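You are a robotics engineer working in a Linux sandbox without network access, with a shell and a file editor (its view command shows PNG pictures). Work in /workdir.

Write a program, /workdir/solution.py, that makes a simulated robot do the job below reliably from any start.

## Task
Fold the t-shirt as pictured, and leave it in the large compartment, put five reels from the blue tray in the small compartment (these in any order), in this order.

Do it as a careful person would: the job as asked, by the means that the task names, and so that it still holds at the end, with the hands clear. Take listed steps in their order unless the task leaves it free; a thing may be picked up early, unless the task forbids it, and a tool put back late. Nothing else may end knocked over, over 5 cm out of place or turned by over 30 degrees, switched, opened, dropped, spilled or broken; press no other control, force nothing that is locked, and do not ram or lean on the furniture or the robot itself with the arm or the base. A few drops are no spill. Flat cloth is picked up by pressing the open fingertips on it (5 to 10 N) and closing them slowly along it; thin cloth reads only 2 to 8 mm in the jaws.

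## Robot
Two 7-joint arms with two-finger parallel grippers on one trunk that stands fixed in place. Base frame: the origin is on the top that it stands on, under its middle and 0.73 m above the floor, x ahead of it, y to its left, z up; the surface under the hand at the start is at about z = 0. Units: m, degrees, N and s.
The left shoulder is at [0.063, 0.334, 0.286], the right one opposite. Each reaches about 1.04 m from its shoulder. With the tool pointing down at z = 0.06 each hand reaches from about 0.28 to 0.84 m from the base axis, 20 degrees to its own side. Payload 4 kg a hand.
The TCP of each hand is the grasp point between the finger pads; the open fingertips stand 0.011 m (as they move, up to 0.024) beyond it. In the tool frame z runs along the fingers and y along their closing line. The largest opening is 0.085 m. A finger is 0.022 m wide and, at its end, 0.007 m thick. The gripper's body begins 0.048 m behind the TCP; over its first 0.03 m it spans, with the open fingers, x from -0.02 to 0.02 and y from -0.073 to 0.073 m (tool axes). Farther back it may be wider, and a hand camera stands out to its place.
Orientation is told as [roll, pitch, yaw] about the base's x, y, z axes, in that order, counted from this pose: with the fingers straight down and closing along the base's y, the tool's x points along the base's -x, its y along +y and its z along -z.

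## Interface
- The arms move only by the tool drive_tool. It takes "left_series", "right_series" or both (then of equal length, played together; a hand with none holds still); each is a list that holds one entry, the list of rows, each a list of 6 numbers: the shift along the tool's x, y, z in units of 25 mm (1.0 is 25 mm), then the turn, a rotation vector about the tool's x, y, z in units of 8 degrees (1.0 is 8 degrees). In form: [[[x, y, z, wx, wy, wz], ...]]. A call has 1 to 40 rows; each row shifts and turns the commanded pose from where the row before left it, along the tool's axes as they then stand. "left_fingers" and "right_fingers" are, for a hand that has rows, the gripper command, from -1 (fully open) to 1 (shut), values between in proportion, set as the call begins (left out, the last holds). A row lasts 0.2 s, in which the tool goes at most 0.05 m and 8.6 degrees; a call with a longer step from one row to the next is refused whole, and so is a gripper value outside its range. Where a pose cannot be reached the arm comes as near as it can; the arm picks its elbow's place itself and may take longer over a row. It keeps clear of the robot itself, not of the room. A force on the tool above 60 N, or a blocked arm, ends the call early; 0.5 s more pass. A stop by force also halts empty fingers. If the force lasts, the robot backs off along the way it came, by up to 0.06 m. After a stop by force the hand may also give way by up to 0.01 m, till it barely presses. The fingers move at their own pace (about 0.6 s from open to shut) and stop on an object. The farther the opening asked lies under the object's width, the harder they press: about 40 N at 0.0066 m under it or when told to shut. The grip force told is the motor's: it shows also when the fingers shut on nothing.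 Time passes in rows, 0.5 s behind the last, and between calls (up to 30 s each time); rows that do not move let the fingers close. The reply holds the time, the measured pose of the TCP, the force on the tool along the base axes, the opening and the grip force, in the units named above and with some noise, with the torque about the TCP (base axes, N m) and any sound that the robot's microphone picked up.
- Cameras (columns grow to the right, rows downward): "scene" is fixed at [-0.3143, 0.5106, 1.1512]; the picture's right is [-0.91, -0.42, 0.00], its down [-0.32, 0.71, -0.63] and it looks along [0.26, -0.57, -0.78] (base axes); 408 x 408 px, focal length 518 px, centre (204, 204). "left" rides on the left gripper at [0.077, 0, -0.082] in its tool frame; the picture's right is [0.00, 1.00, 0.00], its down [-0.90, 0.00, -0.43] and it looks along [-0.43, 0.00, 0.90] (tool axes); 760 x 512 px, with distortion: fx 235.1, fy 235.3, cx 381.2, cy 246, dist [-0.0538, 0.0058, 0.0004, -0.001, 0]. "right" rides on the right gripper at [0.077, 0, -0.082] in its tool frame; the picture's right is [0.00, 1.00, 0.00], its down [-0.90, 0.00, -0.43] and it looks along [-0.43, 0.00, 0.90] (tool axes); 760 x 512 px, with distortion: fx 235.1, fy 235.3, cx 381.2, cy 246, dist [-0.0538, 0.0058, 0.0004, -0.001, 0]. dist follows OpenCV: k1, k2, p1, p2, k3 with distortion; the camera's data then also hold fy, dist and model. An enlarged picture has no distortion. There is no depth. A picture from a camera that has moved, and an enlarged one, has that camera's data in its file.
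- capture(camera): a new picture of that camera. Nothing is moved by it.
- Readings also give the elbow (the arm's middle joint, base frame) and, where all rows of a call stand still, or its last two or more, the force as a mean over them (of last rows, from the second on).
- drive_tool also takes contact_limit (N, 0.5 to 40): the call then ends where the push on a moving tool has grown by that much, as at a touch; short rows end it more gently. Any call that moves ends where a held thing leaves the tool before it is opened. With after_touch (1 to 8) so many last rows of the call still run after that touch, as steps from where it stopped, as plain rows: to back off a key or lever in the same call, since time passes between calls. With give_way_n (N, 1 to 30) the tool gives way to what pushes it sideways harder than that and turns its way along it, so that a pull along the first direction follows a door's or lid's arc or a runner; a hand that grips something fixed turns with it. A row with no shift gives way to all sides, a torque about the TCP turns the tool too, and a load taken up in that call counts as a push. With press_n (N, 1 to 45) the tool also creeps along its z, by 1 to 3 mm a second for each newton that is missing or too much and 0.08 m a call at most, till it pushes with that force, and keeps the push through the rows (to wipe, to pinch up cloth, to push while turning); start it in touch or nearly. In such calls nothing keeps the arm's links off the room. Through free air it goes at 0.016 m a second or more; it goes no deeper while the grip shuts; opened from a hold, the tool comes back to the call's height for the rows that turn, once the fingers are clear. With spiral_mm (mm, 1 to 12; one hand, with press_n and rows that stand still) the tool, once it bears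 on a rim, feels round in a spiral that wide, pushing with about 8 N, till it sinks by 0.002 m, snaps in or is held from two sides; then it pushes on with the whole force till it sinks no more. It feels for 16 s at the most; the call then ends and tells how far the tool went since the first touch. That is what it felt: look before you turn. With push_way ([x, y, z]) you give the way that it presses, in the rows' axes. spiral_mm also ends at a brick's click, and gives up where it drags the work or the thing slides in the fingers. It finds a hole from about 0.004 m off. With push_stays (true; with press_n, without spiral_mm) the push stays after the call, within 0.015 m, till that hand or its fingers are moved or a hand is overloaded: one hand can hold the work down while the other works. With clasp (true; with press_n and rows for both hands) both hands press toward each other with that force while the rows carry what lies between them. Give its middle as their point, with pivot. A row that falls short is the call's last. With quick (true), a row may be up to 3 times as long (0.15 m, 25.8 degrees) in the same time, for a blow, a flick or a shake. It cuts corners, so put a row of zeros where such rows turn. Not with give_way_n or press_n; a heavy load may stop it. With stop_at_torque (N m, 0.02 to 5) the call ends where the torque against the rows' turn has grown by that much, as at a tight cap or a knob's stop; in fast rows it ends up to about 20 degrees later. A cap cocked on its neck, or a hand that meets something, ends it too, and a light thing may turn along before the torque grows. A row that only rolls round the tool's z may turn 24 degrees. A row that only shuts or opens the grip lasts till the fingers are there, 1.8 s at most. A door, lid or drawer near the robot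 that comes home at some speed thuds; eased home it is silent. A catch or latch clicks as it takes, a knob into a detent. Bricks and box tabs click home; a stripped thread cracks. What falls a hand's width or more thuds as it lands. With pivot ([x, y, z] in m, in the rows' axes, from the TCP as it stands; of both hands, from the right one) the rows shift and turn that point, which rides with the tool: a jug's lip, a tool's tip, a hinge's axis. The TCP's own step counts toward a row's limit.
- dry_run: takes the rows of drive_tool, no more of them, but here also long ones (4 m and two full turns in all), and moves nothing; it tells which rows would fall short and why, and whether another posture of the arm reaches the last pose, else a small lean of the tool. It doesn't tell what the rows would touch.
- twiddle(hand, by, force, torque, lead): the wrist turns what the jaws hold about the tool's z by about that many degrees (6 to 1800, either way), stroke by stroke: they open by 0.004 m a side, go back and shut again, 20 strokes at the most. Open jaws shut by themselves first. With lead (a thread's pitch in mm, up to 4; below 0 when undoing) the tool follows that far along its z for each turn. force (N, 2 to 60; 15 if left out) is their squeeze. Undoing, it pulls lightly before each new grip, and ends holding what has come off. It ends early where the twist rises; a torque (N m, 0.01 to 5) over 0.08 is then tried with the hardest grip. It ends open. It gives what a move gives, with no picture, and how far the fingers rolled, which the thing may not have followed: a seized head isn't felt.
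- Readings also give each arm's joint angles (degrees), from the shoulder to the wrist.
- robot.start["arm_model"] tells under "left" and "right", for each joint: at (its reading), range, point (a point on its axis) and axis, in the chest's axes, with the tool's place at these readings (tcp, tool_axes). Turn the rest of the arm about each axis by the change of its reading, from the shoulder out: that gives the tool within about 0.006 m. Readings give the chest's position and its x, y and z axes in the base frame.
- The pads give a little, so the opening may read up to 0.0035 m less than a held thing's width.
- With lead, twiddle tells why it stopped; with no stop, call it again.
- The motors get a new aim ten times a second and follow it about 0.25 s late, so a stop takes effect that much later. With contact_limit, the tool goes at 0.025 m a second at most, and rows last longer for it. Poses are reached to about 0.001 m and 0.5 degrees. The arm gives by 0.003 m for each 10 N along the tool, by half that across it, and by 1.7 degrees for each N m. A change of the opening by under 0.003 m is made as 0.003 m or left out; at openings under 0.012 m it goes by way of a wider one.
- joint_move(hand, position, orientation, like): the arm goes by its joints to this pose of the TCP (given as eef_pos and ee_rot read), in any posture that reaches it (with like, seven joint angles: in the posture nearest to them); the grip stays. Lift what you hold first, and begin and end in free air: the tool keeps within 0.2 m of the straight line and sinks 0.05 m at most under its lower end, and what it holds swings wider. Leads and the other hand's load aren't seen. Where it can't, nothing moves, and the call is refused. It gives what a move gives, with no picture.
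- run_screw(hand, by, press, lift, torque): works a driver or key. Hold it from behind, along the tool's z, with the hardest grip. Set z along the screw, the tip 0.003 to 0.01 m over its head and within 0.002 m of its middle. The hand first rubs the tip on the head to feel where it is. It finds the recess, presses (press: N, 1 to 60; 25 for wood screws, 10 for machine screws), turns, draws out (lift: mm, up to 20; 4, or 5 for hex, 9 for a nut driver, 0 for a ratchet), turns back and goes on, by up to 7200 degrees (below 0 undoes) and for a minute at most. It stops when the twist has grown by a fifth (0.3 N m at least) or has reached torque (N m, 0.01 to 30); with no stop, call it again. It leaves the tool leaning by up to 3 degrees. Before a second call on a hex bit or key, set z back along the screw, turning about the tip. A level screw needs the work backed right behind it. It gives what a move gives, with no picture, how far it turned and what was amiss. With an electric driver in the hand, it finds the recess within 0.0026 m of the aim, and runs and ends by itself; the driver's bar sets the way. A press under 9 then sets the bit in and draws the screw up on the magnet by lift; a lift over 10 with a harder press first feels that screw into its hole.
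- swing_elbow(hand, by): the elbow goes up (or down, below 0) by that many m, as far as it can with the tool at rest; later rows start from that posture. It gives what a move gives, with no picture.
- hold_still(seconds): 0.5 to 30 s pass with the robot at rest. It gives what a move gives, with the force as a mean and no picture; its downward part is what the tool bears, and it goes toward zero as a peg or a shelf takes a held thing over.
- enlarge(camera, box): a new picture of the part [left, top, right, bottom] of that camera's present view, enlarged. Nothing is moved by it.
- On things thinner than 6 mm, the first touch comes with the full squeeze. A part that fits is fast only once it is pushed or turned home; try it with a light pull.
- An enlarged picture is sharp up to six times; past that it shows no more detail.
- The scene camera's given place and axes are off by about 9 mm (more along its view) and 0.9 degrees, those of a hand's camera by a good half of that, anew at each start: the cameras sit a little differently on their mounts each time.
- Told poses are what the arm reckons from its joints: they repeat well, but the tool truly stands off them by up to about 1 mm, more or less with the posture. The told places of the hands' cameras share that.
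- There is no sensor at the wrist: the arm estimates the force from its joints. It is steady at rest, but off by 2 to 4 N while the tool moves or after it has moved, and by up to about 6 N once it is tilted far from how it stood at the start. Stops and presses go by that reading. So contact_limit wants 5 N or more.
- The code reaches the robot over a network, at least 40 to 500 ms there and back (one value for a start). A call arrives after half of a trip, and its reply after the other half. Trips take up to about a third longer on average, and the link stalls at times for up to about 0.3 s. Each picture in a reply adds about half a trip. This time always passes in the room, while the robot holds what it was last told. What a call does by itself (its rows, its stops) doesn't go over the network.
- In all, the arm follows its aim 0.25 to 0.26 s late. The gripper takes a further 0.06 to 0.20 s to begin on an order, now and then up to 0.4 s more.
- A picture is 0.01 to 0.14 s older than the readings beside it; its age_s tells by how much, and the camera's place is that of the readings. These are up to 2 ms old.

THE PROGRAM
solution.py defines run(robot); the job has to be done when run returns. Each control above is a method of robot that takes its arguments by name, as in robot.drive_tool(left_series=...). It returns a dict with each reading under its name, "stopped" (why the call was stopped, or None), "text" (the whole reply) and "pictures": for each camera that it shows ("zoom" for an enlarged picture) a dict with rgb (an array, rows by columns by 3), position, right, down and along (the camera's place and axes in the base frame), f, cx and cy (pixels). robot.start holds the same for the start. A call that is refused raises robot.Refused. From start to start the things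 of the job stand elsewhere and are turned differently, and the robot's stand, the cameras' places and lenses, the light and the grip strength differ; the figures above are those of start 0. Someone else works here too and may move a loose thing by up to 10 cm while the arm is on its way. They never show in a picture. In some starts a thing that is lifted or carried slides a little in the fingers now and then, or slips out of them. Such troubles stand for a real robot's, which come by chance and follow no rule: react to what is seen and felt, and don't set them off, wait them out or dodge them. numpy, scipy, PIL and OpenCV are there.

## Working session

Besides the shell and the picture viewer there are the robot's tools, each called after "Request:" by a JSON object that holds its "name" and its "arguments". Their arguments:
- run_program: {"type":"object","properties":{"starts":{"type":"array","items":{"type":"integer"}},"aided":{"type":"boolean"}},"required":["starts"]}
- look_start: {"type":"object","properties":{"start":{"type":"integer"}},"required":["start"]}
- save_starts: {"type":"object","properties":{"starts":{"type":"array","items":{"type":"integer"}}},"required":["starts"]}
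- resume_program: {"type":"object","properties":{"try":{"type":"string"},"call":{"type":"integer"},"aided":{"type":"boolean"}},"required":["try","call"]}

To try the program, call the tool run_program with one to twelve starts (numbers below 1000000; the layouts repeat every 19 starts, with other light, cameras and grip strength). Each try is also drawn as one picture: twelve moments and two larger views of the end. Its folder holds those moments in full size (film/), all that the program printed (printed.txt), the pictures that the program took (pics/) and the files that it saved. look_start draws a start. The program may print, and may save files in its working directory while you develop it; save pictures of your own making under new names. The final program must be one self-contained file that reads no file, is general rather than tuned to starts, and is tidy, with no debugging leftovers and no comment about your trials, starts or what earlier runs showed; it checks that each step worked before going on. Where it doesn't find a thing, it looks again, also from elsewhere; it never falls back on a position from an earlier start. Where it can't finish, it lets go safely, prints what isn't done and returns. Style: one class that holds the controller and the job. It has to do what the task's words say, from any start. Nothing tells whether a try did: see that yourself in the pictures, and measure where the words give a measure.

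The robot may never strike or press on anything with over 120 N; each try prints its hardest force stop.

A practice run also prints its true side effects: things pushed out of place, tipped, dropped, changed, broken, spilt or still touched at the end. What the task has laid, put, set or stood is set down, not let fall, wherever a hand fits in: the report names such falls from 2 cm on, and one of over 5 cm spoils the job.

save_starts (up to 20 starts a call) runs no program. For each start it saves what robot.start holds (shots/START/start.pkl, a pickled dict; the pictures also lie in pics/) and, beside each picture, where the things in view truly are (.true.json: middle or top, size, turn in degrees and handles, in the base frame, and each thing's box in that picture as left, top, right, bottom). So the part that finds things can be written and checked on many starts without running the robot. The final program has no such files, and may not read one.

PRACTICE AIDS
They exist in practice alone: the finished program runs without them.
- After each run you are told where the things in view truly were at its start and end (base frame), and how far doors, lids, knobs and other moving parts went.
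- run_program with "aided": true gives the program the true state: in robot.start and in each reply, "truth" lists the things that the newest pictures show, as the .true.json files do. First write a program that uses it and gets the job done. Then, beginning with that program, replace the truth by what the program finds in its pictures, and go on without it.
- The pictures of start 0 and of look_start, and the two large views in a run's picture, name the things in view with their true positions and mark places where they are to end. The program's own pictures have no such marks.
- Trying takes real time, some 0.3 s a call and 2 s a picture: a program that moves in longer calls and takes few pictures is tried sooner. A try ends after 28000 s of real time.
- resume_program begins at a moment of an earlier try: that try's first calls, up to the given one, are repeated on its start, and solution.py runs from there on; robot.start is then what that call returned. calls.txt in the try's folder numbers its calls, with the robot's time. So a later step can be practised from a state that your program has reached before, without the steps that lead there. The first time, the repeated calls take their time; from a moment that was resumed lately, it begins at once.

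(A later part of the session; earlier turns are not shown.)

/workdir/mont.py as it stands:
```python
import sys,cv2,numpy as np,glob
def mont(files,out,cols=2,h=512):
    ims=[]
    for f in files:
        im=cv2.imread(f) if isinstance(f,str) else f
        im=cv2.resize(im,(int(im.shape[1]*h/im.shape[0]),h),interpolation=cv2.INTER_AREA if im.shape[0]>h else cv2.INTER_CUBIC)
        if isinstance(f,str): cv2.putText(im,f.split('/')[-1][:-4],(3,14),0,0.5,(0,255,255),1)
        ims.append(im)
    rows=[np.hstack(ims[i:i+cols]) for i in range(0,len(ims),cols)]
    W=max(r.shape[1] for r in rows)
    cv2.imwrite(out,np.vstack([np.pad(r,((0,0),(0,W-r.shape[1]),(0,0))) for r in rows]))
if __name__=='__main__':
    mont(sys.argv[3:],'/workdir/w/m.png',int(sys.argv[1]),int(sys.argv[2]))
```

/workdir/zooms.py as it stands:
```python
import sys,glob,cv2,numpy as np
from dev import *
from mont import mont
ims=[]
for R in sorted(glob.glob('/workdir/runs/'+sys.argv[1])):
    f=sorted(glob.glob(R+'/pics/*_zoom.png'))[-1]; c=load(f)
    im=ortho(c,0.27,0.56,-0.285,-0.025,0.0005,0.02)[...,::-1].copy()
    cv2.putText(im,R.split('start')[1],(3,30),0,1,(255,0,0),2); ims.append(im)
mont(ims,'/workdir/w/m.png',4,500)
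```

Request:
{"name": "run_program", "arguments": {"starts": [106,114,115,116,117,118,119,120,121,122,123,124], "aided": false}}

```text
start 106: the program ran to its end; ended at 601 s after 275 calls; force stops 0; side effects: none; picture: runs/038_start106/film.png
truly, at the start (base frame, m): large compartment top [0.249, -0.59, 0.004], turned -80.0 degrees; pink t-shirt middle [0.186, -0.169, 0.032], its own corners (two of the hem, then the upper outer ends) [[0.265, -0.164, 0.001], [0.193, -0.174, 0.001], [0.137, -0.071, 0.001], [0.241, -0.246, 0.001]], the middle of its top edge [0.102, -0.147, 0.005], 20% lying open; reel middle [0.188, 0.127, 0.015], turned -117.0 degrees; small compartment top [0.076, -0.619, 0.004], turned -80.0 degrees; reel middle [0.051, 0.144, 0.015], turned 143.0 degrees; reel middle [0.094, 0.205, 0.015], turned 168.0 degrees; reel middle [0.12, 0.135, 0.015], turned -167.0 degrees; reel middle [0.162, 0.196, 0.015], turned -142.0 degrees; folding leaflet middle [0.488, -0.152, 0.133], turned -83.0 degrees; kit tray middle [0.211, -0.596, 0.011], turned -80.0 degrees
truly, at the end (base frame, m): large compartment top [0.251, -0.589, 0.004], turned -81.0 degrees; pink t-shirt middle [0.258, -0.585, 0.018], its own corners (two of the hem, then the upper outer ends) [[0.164, -0.627, 0.009], [0.144, -0.546, 0.009], [0.248, -0.614, 0.013], [0.262, -0.57, 0.022]], the middle of its top edge [0.152, -0.612, 0.007], 26% lying open; reel middle [0.063, -0.533, 0.015], turned 156.0 degrees; small compartment top [0.077, -0.617, 0.004], turned -81.0 degrees; reel middle [0.069, -0.574, 0.015], turned -154.0 degrees; reel middle [0.075, -0.618, 0.015], turned -97.0 degrees; reel middle [0.083, -0.658, 0.015], turned -159.0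 degrees; reel middle [0.092, -0.699, 0.015], turned -112.0 degrees; kit tray middle [0.212, -0.595, 0.011], turned -81.0 degrees; folding leaflet middle [0.488, -0.157, 0.133], turned -85.0 degrees
The folded shirt measures 191 x 219 mm; 3 mm stick out at its sides, and 0 mm of the hem show.

start 114: the program ran to its end; ended at 874 s after 363 calls; force stops 0; side effects: none; picture: runs/038_start114/film.png
truly, at the start (base frame, m): large compartment top [0.187, -0.588, 0.004], turned -92.0 degrees; pink t-shirt middle [0.192, -0.151, 0.032], its own corners (two of the hem, then the upper outer ends) [[0.113, -0.155, 0.001], [0.185, -0.146, 0.001], [0.241, -0.249, 0.001], [0.137, -0.074, 0.001]], the middle of its top edge [0.276, -0.173, 0.005], 21% lying open; reel middle [0.089, 0.185, 0.015], turned 173.0 degrees; small compartment top [0.011, -0.583, 0.004], turned -92.0 degrees; reel middle [0.053, 0.12, 0.015], turned 148.0 degrees; reel middle [0.159, 0.183, 0.015], turned -137.0 degrees; reel middle [0.191, 0.116, 0.015], turned -112.0 degrees; reel middle [0.122, 0.118, 0.015], turned -162.0 degrees; folding leaflet middle [0.509, -0.284, 0.133], turned -86.0 degrees; kit tray middle [0.148, -0.587, 0.011], turned -92.0 degrees
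truly, at the end (base frame, m): large compartment top [0.187, -0.589, 0.004], turned -92.0 degrees; pink t-shirt middle [0.197, -0.584, 0.018], its own corners (two of the hem, then the upper outer ends) [[0.096, -0.624, 0.009], [0.095, -0.563, 0.009], [0.207, -0.603, 0.016], [0.188, -0.536, 0.026]], the middle of its top edge [0.085, -0.577, 0.006], 24% lying open; reel middle [0.014, -0.5, 0.015], turned 151.0 degrees; small compartment top [0.011, -0.585, 0.004], turned -92.0 degrees; reel middle [0.013, -0.543, 0.015], turned -149.0 degrees; reel middle [0.012, -0.586, 0.015], turned -113.0 degrees; reel middle [0.01, -0.626, 0.015], turned -164.0 degrees; reel middle [0.006, -0.666, 0.015], turned -113.0 degrees; folding leaflet middle [0.509, -0.284, 0.133], turned -85.0 degrees; kit tray middle [0.148, -0.588, 0.011], turned -92.0 degrees
truly, parts that move: door lever turns from 0 (shut) to 40 (open) degrees: -0 at the start, -0 to -0 on the way, -0 at the end
The folded shirt measures 172 x 222 mm; 3 mm stick out at its sides, and 0 mm of the hem show.

start 115: the program ran to its end; ended at 583 s after 274 calls; force stops 0; side effects: none; picture: runs/038_start115/film.png
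truly, at the start (base frame, m): large compartment top [0.274, -0.602, 0.004], turned -100.0 degrees; pink t-shirt middle [0.186, -0.169, 0.032], its own corners (two of the hem, then the upper outer ends) [[0.265, -0.164, 0.001], [0.193, -0.174, 0.001], [0.137, -0.071, 0.001], [0.241, -0.246, 0.001]], the middle of its top edge [0.102, -0.147, 0.005], 20% lying open; reel middle [0.122, 0.09, 0.015], turned 155.0 degrees; small compartment top [0.101, -0.57, 0.004], turned -100.0 degrees; reel middle [0.22, 0.165, 0.015], turned -130.0 degrees; reel middle [0.151, 0.158, 0.015], turned -180.0 degrees; reel middle [0.26, 0.102, 0.015], turned -105.0 degrees; reel middle [0.191, 0.096, 0.015], turned -155.0 degrees; folding leaflet middle [0.467, -0.177, 0.133], turned -90.0 degrees; blue tray middle [0.188, 0.129, 0.005], turned -85.0 degrees; kit tray middle [0.236, -0.595, 0.011], turned -100.0 degrees
truly, at the end (base frame, m): large compartment top [0.275, -0.599, 0.004], turned -101.0 degrees; pink t-shirt middle [0.285, -0.601, 0.019], its own corners (two of the hem, then the upper outer ends) [[0.188, -0.612, 0.011], [0.188, -0.55, 0.007], [0.262, -0.615, 0.022], [0.276, -0.603, 0.037]], the middle of its top edge [0.181, -0.574, 0.006], 25% lying open; reel middle [0.116, -0.483, 0.015], turned 169.0 degrees; small compartment top [0.102, -0.567, 0.004], turned -101.0 degrees; reel middle [0.108, -0.524, 0.015], turned -151.0 degrees; reel middle [0.1, -0.568, 0.015], turned 145.0 degrees; reel middle [0.094, -0.609, 0.015], turned -165.0 degrees; reel middle [0.087, -0.648, 0.015], turned -116.0 degrees; kit tray middle [0.236, -0.592, 0.011], turned -101.0 degrees; blue tray middle [0.188, 0.129, 0.005], turned -85.0 degrees; folding leaflet middle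 [0.469, -0.177, 0.133], turned -89.0 degrees
The folded shirt measures 182 x 219 mm; 3 mm stick out at its sides, and 0 mm of the hem show.

start 116: the program ran to its end; ended at 596 s after 296 calls; force stops 0; side effects: none; picture: runs/038_start116/film.png
truly, at the start (base frame, m): pink t-shirt middle [0.192, -0.151, 0.032], its own corners (two of the hem, then the upper outer ends) [[0.113, -0.155, 0.001], [0.185, -0.146, 0.001], [0.241, -0.249, 0.001], [0.137, -0.074, 0.001]], the middle of its top edge [0.276, -0.173, 0.005], 21% lying open; reel middle [0.212, 0.081, 0.015], turned -163.0 degrees; small compartment top [0.025, -0.557, 0.004], turned -98.0 degrees; reel middle [0.143, 0.084, 0.015], turned 147.0 degrees; reel middle [0.25, 0.145, 0.015], turned -138.0 degrees; reel middle [0.181, 0.148, 0.015], turned 172.0 degrees; reel middle [0.281, 0.077, 0.015], turned -113.0 degrees; folding leaflet middle [0.526, -0.262, 0.133], turned -88.0 degrees; kit tray middle [0.16, -0.575, 0.011], turned -98.0 degrees
truly, at the end (base frame, m): large compartment top [0.199, -0.582, 0.004], turned -98.0 degrees; pink t-shirt middle [0.206, -0.581, 0.018], its own corners (two of the hem, then the upper outer ends) [[0.104, -0.619, 0.013], [0.116, -0.53, 0.01], [0.181, -0.61, 0.021], [0.17, -0.583, 0.02]], the middle of its top edge [0.092, -0.58, 0.006], 25% lying open; reel middle [0.035, -0.475, 0.015], turned 155.0 degrees; small compartment top [0.025, -0.558, 0.004], turned -98.0 degrees; reel middle [0.029, -0.517, 0.015], turned 138.0 degrees; reel middle [0.023, -0.558, 0.015], turned -147.0 degrees; reel middle [0.016, -0.602, 0.015], turned -175.0 degrees; reel middle [0.014, -0.64, 0.015], turned -122.0 degrees; folding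 leaflet middle [0.525, -0.261, 0.133], turned -87.0 degrees; blue tray middle [0.214, 0.114, 0.005], turned -93.0 degrees; kit tray middle [0.161, -0.577, 0.011], turned -98.0 degrees
The folded shirt measures 178 x 231 mm; 5 mm stick out at its sides, and 9 mm of the hem show.

start 117: the program ran to its end; ended at 1156 s after 507 calls; force stops 0; side effects: kit tray was dropped, not set down; picture: runs/038_start117/film.png
truly, at the start (base frame, m): pink t-shirt middle [0.186, -0.169, 0.032], its own corners (two of the hem, then the upper outer ends) [[0.265, -0.165, 0.001], [0.193, -0.174, 0.001], [0.137, -0.071, 0.001], [0.241, -0.246, 0.001]], the middle of its top edge [0.102, -0.147, 0.005], 20% lying open; reel middle [0.061, 0.152, 0.015], turned 136.0 degrees; small compartment top [0.058, -0.555, 0.004], turned -82.0 degrees; reel middle [0.11, 0.208, 0.015], turned 161.0 degrees; reel middle [0.177, 0.191, 0.015], turned -149.0 degrees; reel middle [0.195, 0.119, 0.015], turned -124.0 degrees; reel middle [0.128, 0.135, 0.015], turned -174.0 degrees; folding leaflet middle [0.525, -0.19, 0.133], turned -88.0 degrees; kit tray middle [0.194, -0.535, 0.011], turned -82.0 degrees
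truly, at the end (base frame, m): large compartment top [0.233, -0.529, 0.004], turned -82.0 degrees; pink t-shirt middle [0.235, -0.521, 0.017], its own corners (two of the hem, then the upper outer ends) [[0.139, -0.588, 0.013], [0.127, -0.502, 0.015], [0.234, -0.546, 0.009], [0.219, -0.48, 0.017]], the middle of its top edge [0.125, -0.529, 0.012], 26% lying open; reel middle [0.045, -0.471, 0.015], turned 158.0 degrees; small compartment top [0.059, -0.555, 0.004], turned -82.0 degrees; reel middle [0.051, -0.513, 0.015], turned 111.0 degrees; reel middle [0.058, -0.552, 0.015], turned -161.0 degrees; reel middle [0.065, -0.597, 0.015], turned -176.0 degrees; reel middle [0.07, -0.636, 0.015], turned -116.0 degrees; kit tray middle [0.195, -0.535, 0.011], turned -82.0 degrees; folding leaflet middle [0.522, -0.19, 0.133], turned -88.0 degrees; blue tray middle [0.136, 0.167, 0.005], turned -104.0 degrees
truly, parts that move: door lever turns from 0 (shut) to 40 (open) degrees: -0 at the start, -0 to -0 on the way, -0 at the end
The folded shirt measures 205 x 229 mm; 16 mm stick out at its sides, and 23 mm of the hem show.
Trying again: the shirt in the tray is not neat: it is not true to size, something sticks out, its hem shows beside the upper half
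Trying again: stopped in row 3 (left hand): the held thing left the tool; the commanded pose is now the measured one
Trying again: the left hand has no hold of the cloth
The folded shirt measures 185 x 217 mm; 3 mm stick out at its sides, and 17 mm of the hem show.

start 118: the program ran to its end; ended at 563 s after 277 calls; force stops 0; side effects: none; picture: runs/038_start118/film.png
truly, at the start (base frame, m): large compartment top [0.245, -0.592, 0.004], turned -90.0 degrees; pink t-shirt middle [0.186, -0.169, 0.032], its own corners (two of the hem, then the upper outer ends) [[0.265, -0.165, 0.001], [0.193, -0.174, 0.001], [0.137, -0.071, 0.001], [0.241, -0.246, 0.001]], the middle of its top edge [0.102, -0.147, 0.005], 20% lying open; reel middle [0.232, 0.114, 0.015], turned -110.0 degrees; reel middle [0.163, 0.114, 0.015], turned -160.0 degrees; reel middle [0.128, 0.18, 0.015], turned 175.0 degrees; reel middle [0.094, 0.114, 0.015], turned 150.0 degrees; reel middle [0.198, 0.18, 0.015], turned -135.0 degrees; folding leaflet middle [0.518, -0.234, 0.133], turned -98.0 degrees; kit tray middle [0.206, -0.592, 0.011], turned -90.0 degrees; blue tray middle [0.163, 0.147, 0.005], turned -90.0 degrees
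truly, at the end (base frame, m): large compartment top [0.244, -0.593, 0.004], turned -90.0 degrees; pink t-shirt middle [0.251, -0.588, 0.018], its own corners (two of the hem, then the upper outer ends) [[0.145, -0.634, 0.018], [0.147, -0.567, 0.01], [0.25, -0.631, 0.013], [0.228, -0.54, 0.021]], the middle of its top edge [0.145, -0.572, 0.013], 25% lying open; reel middle [0.068, -0.507, 0.015], turned 165.0 degrees; small compartment top [0.068, -0.591, 0.004], turned -90.0 degrees; reel middle [0.067, -0.55, 0.015], turned -147.0 degrees; reel middle [0.067, -0.591, 0.015], turned -101.0 degrees; reel middle [0.066, -0.634, 0.015], turned -161.0 degrees; reel middle [0.064, -0.672, 0.015], turned -111.0 degrees; kit tray middle [0.205, -0.592, 0.011], turned -90.0 degrees; folding leaflet middle [0.519, -0.226, 0.133], turned -91.0 degrees; blue tray middle [0.163, 0.147, 0.005], turned -90.0 degrees
truly, parts that move: door lever turns from 0 (shut) to 40 (open) degrees: -0 at the start, -0 to -0 on the way, -0 at the end
The folded shirt measures 180 x 217 mm; 4 mm stick out at its sides, and 0 mm of the hem show.

start 119: the program ran to its end; ended at 542 s after 284 calls; force stops 0; side effects: none; picture: runs/038_start119/film.png
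truly, at the start (base frame, m): large compartment top [0.212, -0.538, 0.004], turned -85.0 degrees; pink t-shirt middle [0.192, -0.151, 0.032], its own corners (two of the hem, then the upper outer ends) [[0.113, -0.155, 0.001], [0.185, -0.146, 0.001], [0.241, -0.249, 0.001], [0.137, -0.074, 0.001]], the middle of its top edge [0.276, -0.173, 0.005], 21% lying open; reel middle [0.092, 0.211, 0.015], turned 166.0 degrees; small compartment top [0.036, -0.553, 0.004], turned -85.0 degrees; reel middle [0.16, 0.2, 0.015], turned -144.0 degrees; reel middle [0.184, 0.13, 0.015], turned -119.0 degrees; reel middle [0.115, 0.14, 0.015], turned -169.0 degrees; reel middle [0.047, 0.151, 0.015], turned 141.0 degrees; folding leaflet middle [0.489, -0.298, 0.133], turned -85.0 degrees; kit tray middle [0.173, -0.541, 0.011], turned -85.0 degrees
truly, at the end (base frame, m): large compartment top [0.216, -0.538, 0.004], turned -85.0 degrees; pink t-shirt middle [0.216, -0.532, 0.018], its own corners (two of the hem, then the upper outer ends) [[0.122, -0.6, 0.011], [0.115, -0.498, 0.009], [0.195, -0.572, 0.021], [0.185, -0.511, 0.016]], the middle of its top edge [0.112, -0.547, 0.006], 25% lying open; reel middle [0.031, -0.469, 0.015], turned 151.0 degrees; small compartment top [0.04, -0.553, 0.004], turned -85.0 degrees; reel middle [0.034, -0.511, 0.015], turned -167.0 degrees; reel middle [0.039, -0.555, 0.015], turned -103.0 degrees; reel middle [0.042, -0.596, 0.015], turned -164.0 degrees; reel middle [0.047, -0.636, 0.015], turned -123.0 degrees; folding leaflet middle [0.488, -0.299, 0.133], turned -85.0 degrees; kit tray middle [0.177, -0.542, 0.011], turned -85.0 degrees
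The folded shirt measures 181 x 223 mm; 2 mm stick out at its sides, and 0 mm of the hem show.

start 120: the program ran to its end; ended at 656 s after 295 calls; force stops 0; side effects: none; picture: runs/038_start120/film.png
truly, at the start (base frame, m): large compartment top [0.223, -0.587, 0.004], turned -96.0 degrees; pink t-shirt middle [0.192, -0.151, 0.032], its own corners (two of the hem, then the upper outer ends) [[0.113, -0.155, 0.001], [0.185, -0.146, 0.001], [0.241, -0.249, 0.001], [0.137, -0.074, 0.001]], the middle of its top edge [0.276, -0.173, 0.005], 21% lying open; reel middle [0.179, 0.182, 0.015], turned 145.0 degrees; small compartment top [0.048, -0.569, 0.004], turned -96.0 degrees; reel middle [0.176, 0.108, 0.015], turned 170.0 degrees; reel middle [0.239, 0.148, 0.015], turned -165.0 degrees; reel middle [0.116, 0.142, 0.015], turned 120.0 degrees; reel middle [0.236, 0.074, 0.015], turned -140.0 degrees; folding leaflet middle [0.518, -0.328, 0.133], turned -99.0 degrees; kit tray middle [0.185, -0.583, 0.011], turned -96.0 degrees
truly, at the end (base frame, m): large compartment top [0.223, -0.587, 0.004], turned -96.0 degrees; pink t-shirt middle [0.229, -0.585, 0.018], its own corners (two of the hem, then the upper outer ends) [[0.127, -0.645, 0.014], [0.13, -0.546, 0.011], [0.221, -0.607, 0.01], [0.244, -0.565, 0.018]], the middle of its top edge [0.119, -0.556, 0.006], 26% lying open; reel middle [0.056, -0.485, 0.015], turned 109.0 degrees; small compartment top [0.048, -0.568, 0.004], turned -96.0 degrees; reel middle [0.053, -0.525, 0.015], turned 95.0 degrees; reel middle [0.047, -0.57, 0.015], turned 164.0 degrees; reel middle [0.043, -0.611, 0.015], turned -172.0 degrees; reel middle [0.04, -0.651, 0.015],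 turned -146.0 degrees; folding leaflet middle [0.519, -0.315, 0.133], turned -91.0 degrees; kit tray middle [0.185, -0.583, 0.011], turned -96.0 degrees; blue tray middle [0.192, 0.137, 0.005], turned -120.0 degrees
The folded shirt measures 185 x 226 mm; 7 mm stick out at its sides, and 13 mm of the hem show.

start 121: the program ran to its end; ended at 538 s after 278 calls; force stops 0; side effects: none; picture: runs/038_start121/film.png
truly, at the start (base frame, m): large compartment top [0.263, -0.609, 0.004], turned -91.0 degrees; pink t-shirt middle [0.186, -0.169, 0.032], its own corners (two of the hem, then the upper outer ends) [[0.265, -0.164, 0.001], [0.193, -0.174, 0.001], [0.137, -0.071, 0.001], [0.241, -0.246, 0.001]], the middle of its top edge [0.102, -0.147, 0.005], 20% lying open; reel middle [0.259, 0.098, 0.015], turned -135.0 degrees; small compartment top [0.087, -0.606, 0.004], turned -91.0 degrees; reel middle [0.133, 0.156, 0.015], turned 125.0 degrees; reel middle [0.196, 0.127, 0.015], turned 175.0 degrees; reel middle [0.192, 0.202, 0.015], turned 150.0 degrees; reel middle [0.255, 0.173, 0.015], turned -160.0 degrees; folding leaflet middle [0.487, -0.19, 0.133], turned -88.0 degrees; blue tray middle [0.21, 0.157, 0.005], turned -115.0 degrees; kit tray middle [0.224, -0.608, 0.011], turned -91.0 degrees
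truly, at the end (base frame, m): large compartment top [0.263, -0.607, 0.004], turned -92.0 degrees; pink t-shirt middle [0.271, -0.601, 0.018], its own corners (two of the hem, then the upper outer ends) [[0.166, -0.643, 0.008], [0.169, -0.568, 0.018], [0.271, -0.643, 0.019], [0.264, -0.538, 0.022]], the middle of its top edge [0.16, -0.592, 0.009], 25% lying open; reel middle [0.089, -0.517, 0.015], turned 129.0 degrees; small compartment top [0.087, -0.602, 0.004], turned -92.0 degrees; reel middle [0.089, -0.561, 0.015], turned 114.0 degrees; reel middle [0.086, -0.602, 0.015], turned 173.0 degrees; reel middle [0.084, -0.644, 0.015], turned -161.0 degrees; reel middle [0.083, -0.684, 0.015], turned -135.0 degrees; kit tray middle [0.224, -0.605, 0.011], turned -92.0 degrees; blue tray middle [0.21, 0.157, 0.005], turned -115.0 degrees; folding leaflet middle [0.489, -0.191, 0.133], turned -87.0 degrees
truly, parts that move: door lever turns from 0 (shut) to 40 (open) degrees: -0 at the start, -0 to -0 on the way, -0 at the end
The folded shirt measures 177 x 220 mm; 1 mm stick out at its sides, and 10 mm of the hem show.

start 122: the program ran to its end; ended at 948 s after 407 calls; force stops 0; side effects: none; picture: runs/038_start122/film.png
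truly, at the start (base frame, m): large compartment top [0.233, -0.558, 0.004], turned -93.0 degrees; pink t-shirt middle [0.186, -0.169, 0.032], its own corners (two of the hem, then the upper outer ends) [[0.265, -0.165, 0.001], [0.193, -0.174, 0.001], [0.137, -0.071, 0.001], [0.241, -0.246, 0.001]], the middle of its top edge [0.102, -0.147, 0.005], 20% lying open; reel middle [0.091, 0.098, 0.015], turned 149.0 degrees; small compartment top [0.057, -0.549, 0.004], turned -93.0 degrees; reel middle [0.23, 0.095, 0.015], turned -111.0 degrees; reel middle [0.127, 0.163, 0.015], turned 174.0 degrees; reel middle [0.196, 0.162, 0.015], turned -136.0 degrees; reel middle [0.16, 0.096, 0.015], turned -161.0 degrees; folding leaflet middle [0.45, -0.158, 0.133], turned -78.0 degrees; kit tray middle [0.194, -0.556, 0.011], turned -93.0 degrees; blue tray middle [0.161, 0.129, 0.005], turned -91.0 degrees
truly, at the end (base frame, m): large compartment top [0.232, -0.557, 0.004], turned -93.0 degrees; pink t-shirt middle [0.239, -0.553, 0.018], its own corners (two of the hem, then the upper outer ends) [[0.135, -0.612, 0.013], [0.151, -0.503, 0.009], [0.198, -0.587, 0.012], [0.236, -0.513, 0.026]], the middle of its top edge [0.123, -0.56, 0.006], 26% lying open; reel middle [0.059, -0.463, 0.015], turned 152.0 degrees; small compartment top [0.057, -0.548, 0.004], turned -93.0 degrees; reel middle [0.056, -0.507, 0.015], turned -159.0 degrees; reel middle [0.056, -0.548, 0.015], turned -114.0 degrees; reel middle [0.054, -0.592, 0.015], turned -164.0 degrees; reel middle [0.054, -0.629, 0.015], turned -114.0 degrees; kit tray middle [0.193, -0.555, 0.011], turned -93.0 degrees; folding leaflet middle [0.451, -0.171, 0.133], turned -86.0 degrees; blue tray middle [0.161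, 0.13, 0.005], turned -91.0 degrees
truly, parts that move: door lever turns from 0 (shut) to 40 (open) degrees: -0 at the start, -0 to -0 on the way, -0 at the end
The folded shirt measures 183 x 230 mm; 2 mm stick out at its sides, and 0 mm of the hem show.

start 123: the program ran to its end; ended at 551 s after 297 calls; force stops 0; side effects: none; picture: runs/038_start123/film.png
truly, at the start (base frame, m): large compartment top [0.22, -0.566, 0.004], turned -77.0 degrees; pink t-shirt middle [0.186, -0.169, 0.032], its own corners (two of the hem, then the upper outer ends) [[0.265, -0.164, 0.001], [0.193, -0.174, 0.001], [0.137, -0.071, 0.001], [0.241, -0.246, 0.001]], the middle of its top edge [0.102, -0.147, 0.005], 20% lying open; reel middle [0.2, 0.21, 0.015], turned 167.0 degrees; reel middle [0.293, 0.13, 0.015], turned -118.0 degrees; reel middle [0.225, 0.14, 0.015], turned -168.0 degrees; reel middle [0.156, 0.15, 0.015], turned 142.0 degrees; reel middle [0.268, 0.2, 0.015], turned -143.0 degrees; folding leaflet middle [0.521, -0.196, 0.133], turned -97.0 degrees; kit tray middle [0.182, -0.575, 0.011], turned -77.0 degrees
truly, at the end (base frame, m): large compartment top [0.222, -0.564, 0.004], turned -77.0 degrees; pink t-shirt middle [0.225, -0.558, 0.019], its own corners (two of the hem, then the upper outer ends) [[0.133, -0.633, 0.016], [0.128, -0.541, 0.014], [0.236, -0.575, 0.023], [0.218, -0.551, 0.029]], the middle of its top edge [0.122, -0.59, 0.009], 25% lying open; reel middle [0.03, -0.521, 0.015], turned 149.0 degrees; small compartment top [0.051, -0.604, 0.004], turned -77.0 degrees; reel middle [0.039, -0.562, 0.015], turned 135.0 degrees; reel middle [0.049, -0.602, 0.015], turned -151.0 degrees; reel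 middle [0.059, -0.647, 0.015], turned -155.0 degrees; reel middle [0.069, -0.685, 0.015], turned -106.0 degrees; blue tray middle [0.229, 0.173, 0.005], turned -98.0 degrees; kit tray middle [0.184, -0.573, 0.011], turned -77.0 degrees; folding leaflet middle [0.523, -0.188, 0.133], turned -91.0 degrees
The folded shirt measures 175 x 220 mm; 2 mm stick out at its sides, and 7 mm of the hem show.

start 124: the program ran to its end; ended at 667 s after 277 calls; force stops 0; side effects: none; picture: runs/038_start124/film.png
truly, at the start (base frame, m): large compartment top [0.197, -0.597, 0.004], turned -92.0 degrees; pink t-shirt middle [0.186, -0.169, 0.032], its own corners (two of the hem, then the upper outer ends) [[0.265, -0.164, 0.001], [0.193, -0.174, 0.001], [0.137, -0.071, 0.001], [0.241, -0.246, 0.001]], the middle of its top edge [0.102, -0.147, 0.005], 20% lying open; reel middle [0.287, 0.09, 0.015], turned -140.0 degrees; small compartment top [0.021, -0.592, 0.004], turned -92.0 degrees; reel middle [0.166, 0.159, 0.015], turned 120.0 degrees; reel middle [0.289, 0.164, 0.015], turned -165.0 degrees; reel middle [0.227, 0.124, 0.015], turned 170.0 degrees; reel middle [0.229, 0.199, 0.015], turned 145.0 degrees; folding leaflet middle [0.506, -0.204, 0.133], turned -85.0 degrees; blue tray middle [0.243, 0.153, 0.005], turned -120.0 degrees
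truly, at the end (base frame, m): large compartment top [0.198, -0.597, 0.004], turned -92.0 degrees; pink t-shirt middle [0.208, -0.595, 0.018], its own corners (two of the hem, then the upper outer ends) [[0.107, -0.627, 0.01], [0.105, -0.56, 0.01], [0.197, -0.625, 0.021], [0.217, -0.569, 0.019]], the middle of its top edge [0.101, -0.585, 0.009], 24% lying open; reel middle [0.025, -0.506, 0.015], turned 108.0 degrees; small compartment top [0.023, -0.59, 0.004], turned -92.0 degrees; reel middle [0.024, -0.549, 0.015], turned 102.0 degrees; reel middle [0.022, -0.592, 0.015], turned 168.0 degrees; reel middle [0.02, -0.636, 0.015], turned -168.0 degrees; reel middle [0.017, -0.671, 0.015], turned -143.0 degrees; blue tray middle [0.243, 0.153, 0.005], turned -120.0 degrees; folding leaflet middle [0.506, -0.204, 0.133], turned -85.0 degrees; kit tray middle [0.159, -0.596, 0.011], turned -92.0 degrees
The folded shirt measures 176 x 215 mm; 1 mm stick out at its sides, and 0 mm of the hem show.
```

```bash
cd /workdir && python zooms.py '038_*' && grep -n "enlarge" runs/038_start117/calls.txt | awk '{printf "%s | ", $0}'; echo; sed -n 170,260p runs/038_start117/calls.txt | tr '\n' ';'; ls runs/038_start117/pics | tr '\n' ' '
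```

```text
45:45 84.8 s enlarge | 52:52 108.6 s enlarge | 63:63 138.8 s enlarge | 73:73 169.7 s enlarge | 84:84 202.4 s enlarge | 103:103 247.6 s enlarge | 122:122 288.8 s enlarge | 136:136 327.8 s enlarge | 150:150 352.7 s enlarge | 177:177 431.0 s enlarge | 186:186 449.7 s enlarge | 190:190 458.3 s enlarge | 199:199 481.7 s enlarge | 209:209 510.7 s enlarge | 238:238 576.2 s enlarge | 245:245 596.3 s enlarge | 256:256 622.1 s enlarge | 267:267 656.1 s enlarge | 275:275 678.2 s enlarge | 284:284 701.6 s enlarge | 295:295 736.1 s enlarge | 314:314 780.2 s enlarge | 333:333 822.4 s enlarge | 348:348 865.6 s enlarge | 362:362 890.2 s enlarge | 388:388 947.1 s enlarge | 397:397 969.5 s enlarge | 
170 419.8 s drive_tool;171 421.4 s drive_tool;172 422.5 s drive_tool;173 424.2 s drive_tool;174 424.5 s capture;175 426.6 s drive_tool;176 430.8 s drive_tool;177 431.0 s enlarge;178 431.9 s capture;179 435.7 s drive_tool;180 438.5 s drive_tool;181 440.6 s drive_tool;182 442.1 s drive_tool;183 443.8 s drive_tool;184 446.1 s drive_tool;185 449.5 s drive_tool;186 449.7 s enlarge;187 451.1 s drive_tool;188 454.5 s drive_tool;189 458.1 s drive_tool;190 458.3 s enlarge;191 461.4 s drive_tool;192 463.3 s drive_tool;193 469.0 s drive_tool;194 470.3 s drive_tool;195 471.7 s drive_tool;196 473.8 s drive_tool;197 478.0 s joint_move;198 481.4 s drive_tool;199 481.7 s enlarge;200 485.0 s drive_tool;201 486.9 s drive_tool;202 489.2 s drive_tool;203 494.9 s drive_tool;204 498.2 s drive_tool;205 499.6 s drive_tool;206 502.7 s drive_tool;207 506.8 s joint_move;208 510.4 s drive_tool;209 510.7 s enlarge;210 513.8 s drive_tool;211 515.8 s drive_tool;212 521.5 s drive_tool;213 525.0 s drive_tool;214 528.5 s drive_tool;215 529.6 s drive_tool;216 530.9 s drive_tool;217 532.3 s drive_tool;218 534.7 s drive_tool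;219 540.1 s joint_move;220 542.6 s drive_tool;221 542.9 s capture;222 545.5 s drive_tool;223 548.0 s drive_tool;224 548.2 s capture;225 551.5 s drive_tool;226 553.6 s drive_tool;227 553.8 s capture;228 556.3 s drive_tool;229 558.1 s drive_tool;230 559.2 s drive_tool;231 565.3 s drive_tool;232 566.7 s drive_tool;233 568.0 s drive_tool;234 569.6 s drive_tool;235 569.8 s capture;236 571.8 s drive_tool;237 576.0 s drive_tool;238 576.2 s enlarge;239 580.1 s drive_tool;240 582.1 s drive_tool;241 583.4 s drive_tool;242 587.8 s drive_tool;243 591.9 s drive_tool;244 596.1 s drive_tool;245 596.3 s enlarge;246 598.6 s drive_tool;247 599.9 s drive_tool;248 601.4 s drive_tool;249 603.7 s drive_tool;250 606.0 s drive_tool;251 608.7 s drive_tool;252 610.2 s drive_tool;253 614.1 s drive_tool;254 618.4 s drive_tool;255 621.9 s drive_tool;256 622.1 s enlarge;257 625.7 s drive_tool;258 627.7 s drive_tool;259 633.5 s drive_tool;260 640.0 s drive_tool;000_left.json 000_left.png 000_right.json 000_right.png 000_scene.json 000_scene.png 004_left.json 004_left.png 005_right.json 005_right.png 007_left.json 007_left.png 008_right.json 008_right.png 011_left.json 011_left.png 012_right.json 012_right.png 014_left.json 014_left.png 015_right.json 015_right.png 018_left.json 018_left.png 019_right.json 019_right.png 021_left.json 021_left.png 022_right.json 022_right.png 026_left.json 026_left.png 035_left.json 035_left.png 041_right.json 041_right.png 050_right.json 050_right.png 057_zoom.json 057_zoom.png 067_zoom.json 067_zoom.png 082_zoom.json 082_zoom.png 095_zoom.json 095_zoom.png 109_zoom.json 109_zoom.png 120_right.json 120_right.png 132_zoom.json 132_zoom.png 142_left.json 142_left.png 153_zoom.json 153_zoom.png 161_right.json 161_right.png 169_zoom.json 169_zoom.png 172_right.json 172_right.png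 181_right.json 181_right.png 184_zoom.json 184_zoom.png 192_right.json 192_right.png 203_right.json 203_right.png 211_right.json 211_right.png 214_zoom.json 214_zoom.png 215_left.json 215_left.png 224_zoom.json 224_zoom.png 229_zoom.json 229_zoom.png 238_zoom.json 238_zoom.png 249_zoom.json 249_zoom.png 263_right.json 263_right.png 266_left.json 266_left.png 269_right.json 269_right.png 278_right.json 278_right.png 281_zoom.json 281_zoom.png 288_zoom.json 288_zoom.png 300_zoom.json 300_zoom.png 312_zoom.json 312_zoom.png 321_zoom.json 321_zoom.png 330_zoom.json 330_zoom.png 342_zoom.json 342_zoom.png 352_right.json 352_right.png 362_zoom.json 362_zoom.png 372_left.json 372_left.png 382_zoom.json 382_zoom.png 390_right.json 390_right.png 398_zoom.json 398_zoom.png 402_right.json 402_right.png 410_right.json 410_right.png 413_zoom.json 413_zoom.png 420_right.json 420_right.png 428_right.json 428_right.png 436_right.json 436_right.png 440_zoom.json 440_zoom.png 441_left.json 441_left.png 450_zoom.json 450_zoom.png 453_left.json 453_left.png 455_left.json 455_left.png 461_left.json 461_left.png 467_left.json 467_left.png 474_left.json 474_left.png 476_left.json 476_left.png 478_left.json 478_left.png 485_left.json 485_left.png 491_left.json 491_left.png 497_left.json 497_left.png 503_left.json 503_left.png 509_left.json 509_left.png 515_left.json 515_left.png 522_left.json 522_left.png 528_left.json 528_left.png 531_right.json 531_right.png 539_right.json 539_right.png 542_right.json 542_right.png 549_right.json 549_right.png 554_left.json 554_left.png 561_left.json 561_left.png 
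```

View /workdir/w/m.png

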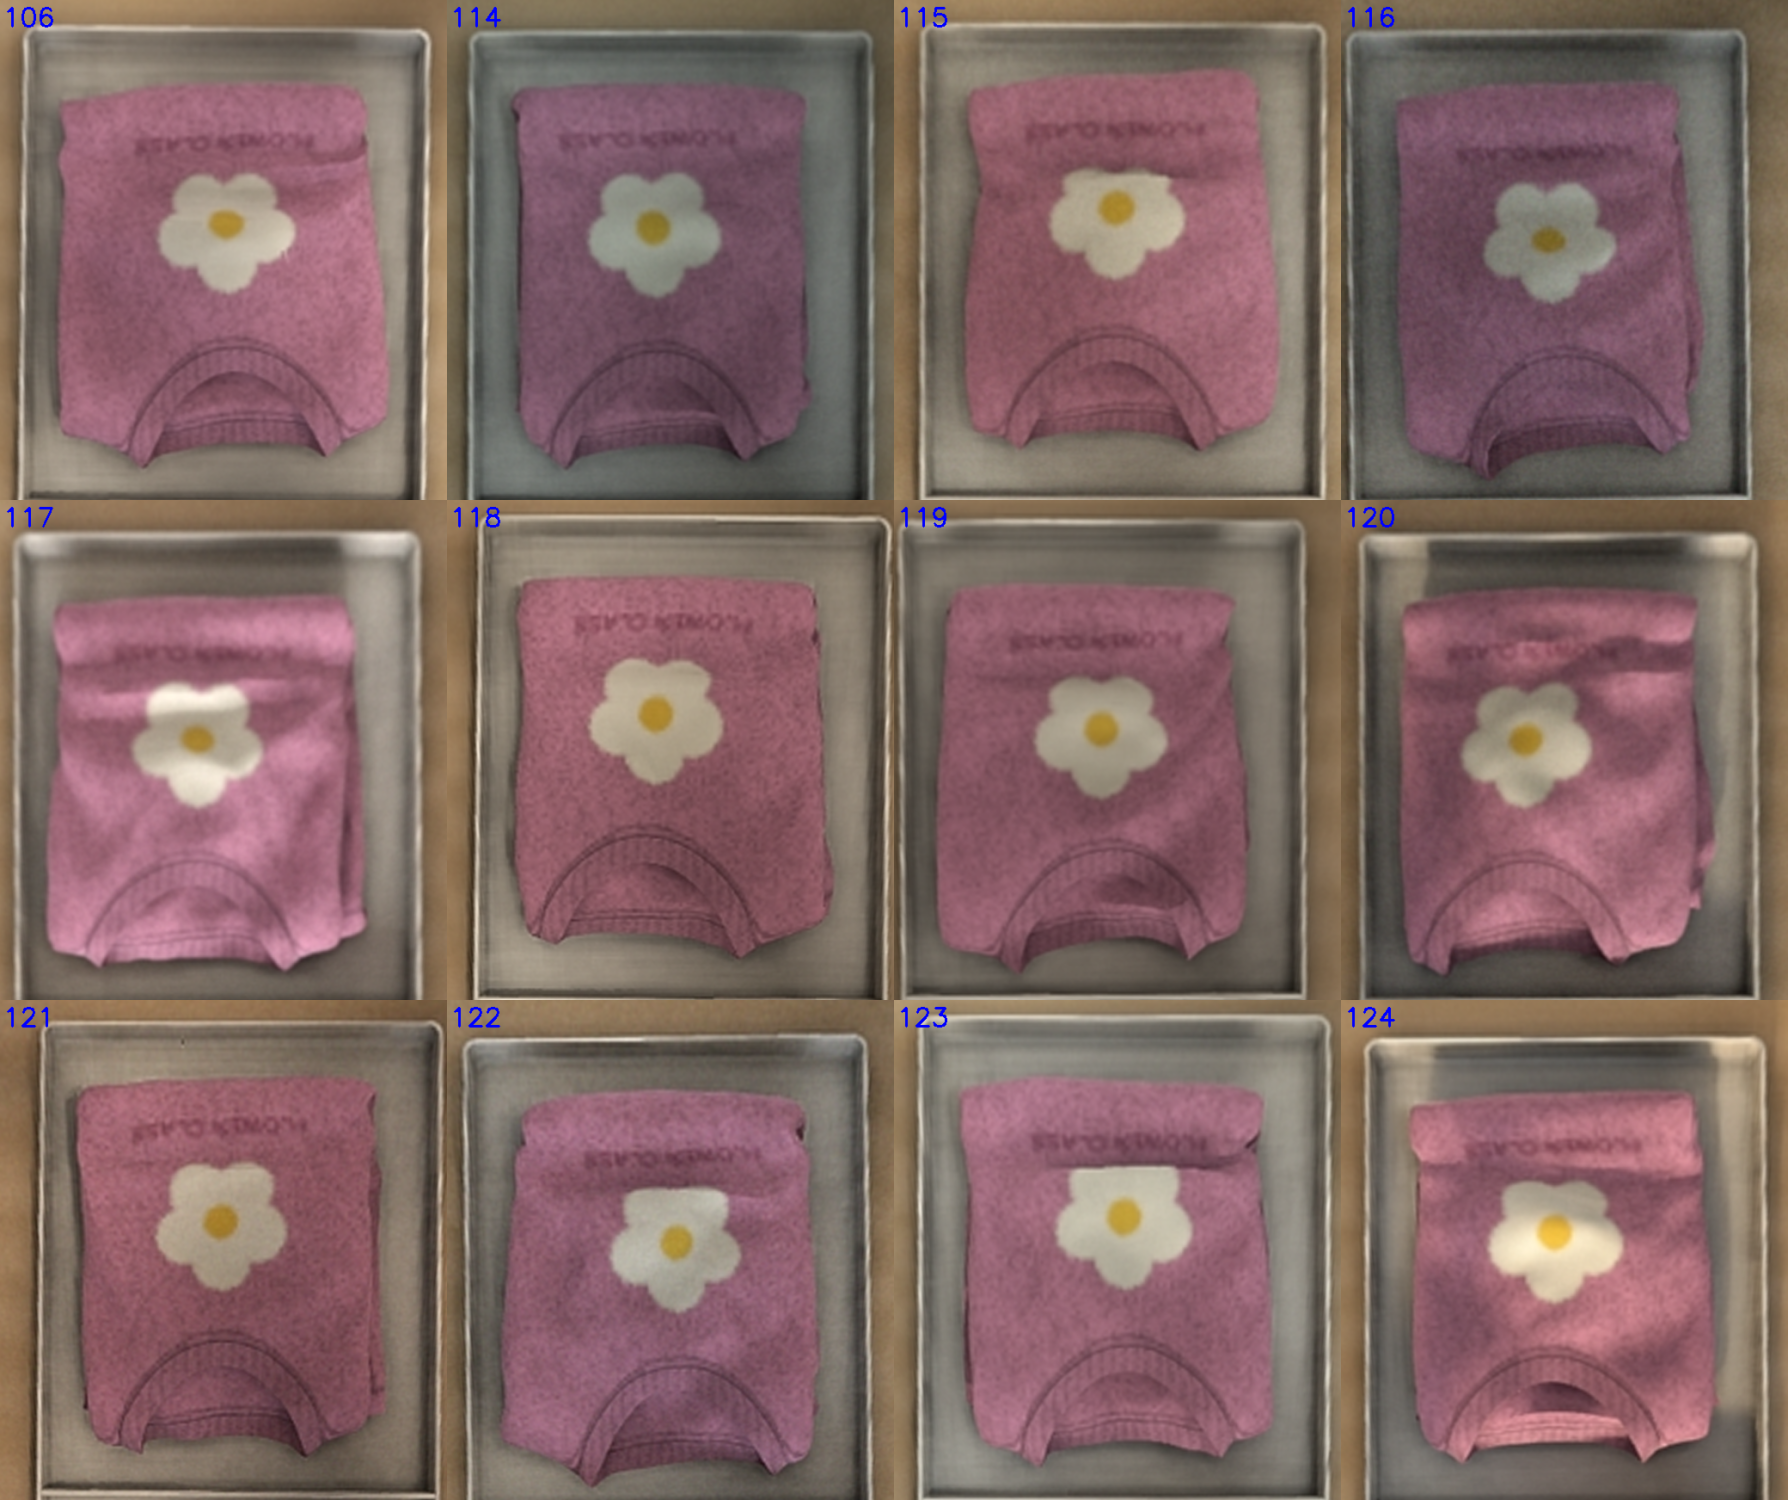

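View /workdir/runs/038_start117/film.png

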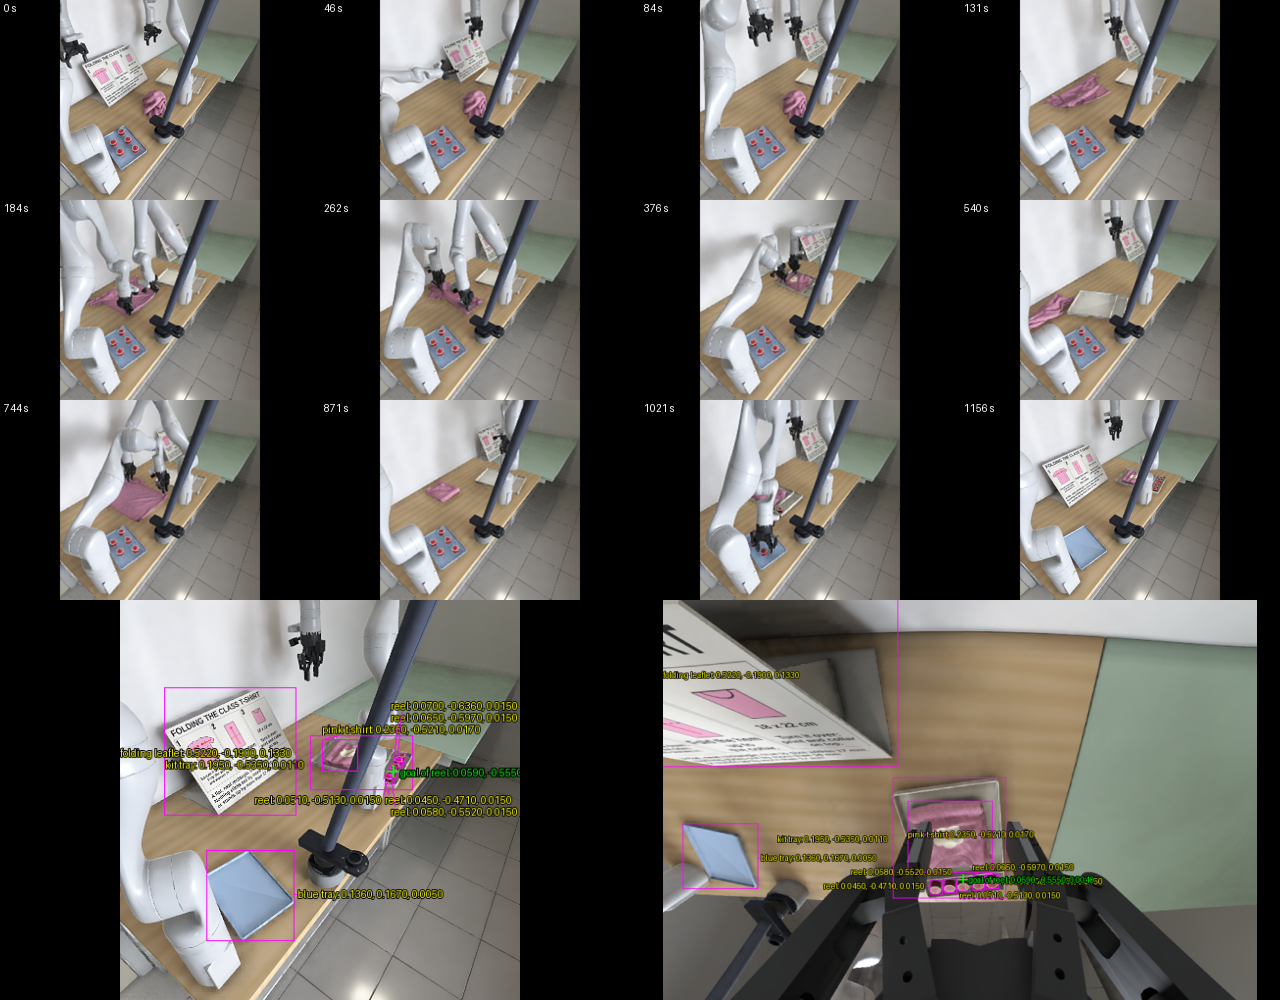

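```bash
cd /workdir && python - <<'E'
import cv2,numpy as np
P='runs/038_start117/pics/'
ims=[]
for n in('214_zoom','224_zoom','229_zoom','238_zoom','249_zoom','263_right'):
    im=cv2.imread(P+n+'.png'); im=cv2.resize(im,(640,int(640*im.shape[0]/im.shape[1])))[:400]; im=np.pad(im,((0,400-im.shape[0]),(0,0),(0,0)))
    cv2.putText(im,n,(5,20),0,0.7,(255,0,0),2); ims.append(im)
cv2.imwrite('w/m.png',np.vstack([np.hstack(ims[:3]),np.hstack(ims[3:])]))
E
for r in 114 122; do echo $r; grep "enlarge" runs/038_start$r/calls.txt | awk '{printf "%s %s | ", $1,$2}'; echo; done
```

```text
114
45 101.9 | 52 122.1 | 64 154.7 | 74 181.8 | 82 205.6 | 92 237.5 | 102 266.8 | 113 296.2 | 121 320.4 | 131 350.0 | 138 369.9 | 148 397.8 | 158 430.0 | 169 462.4 | 188 506.1 | 207 554.2 | 222 600.6 | 236 626.7 | 262 684.7 | 
122
44 83.6 | 51 101.7 | 62 133.4 | 73 166.0 | 80 184.1 | 91 214.3 | 101 243.2 | 108 260.8 | 119 290.0 | 129 316.3 | 140 351.1 | 148 374.8 | 157 397.5 | 164 421.2 | 174 453.2 | 184 480.9 | 195 516.0 | 214 559.1 | 233 602.7 | 247 642.7 | 261 669.1 | 287 725.5 | 296 747.1 | 
```

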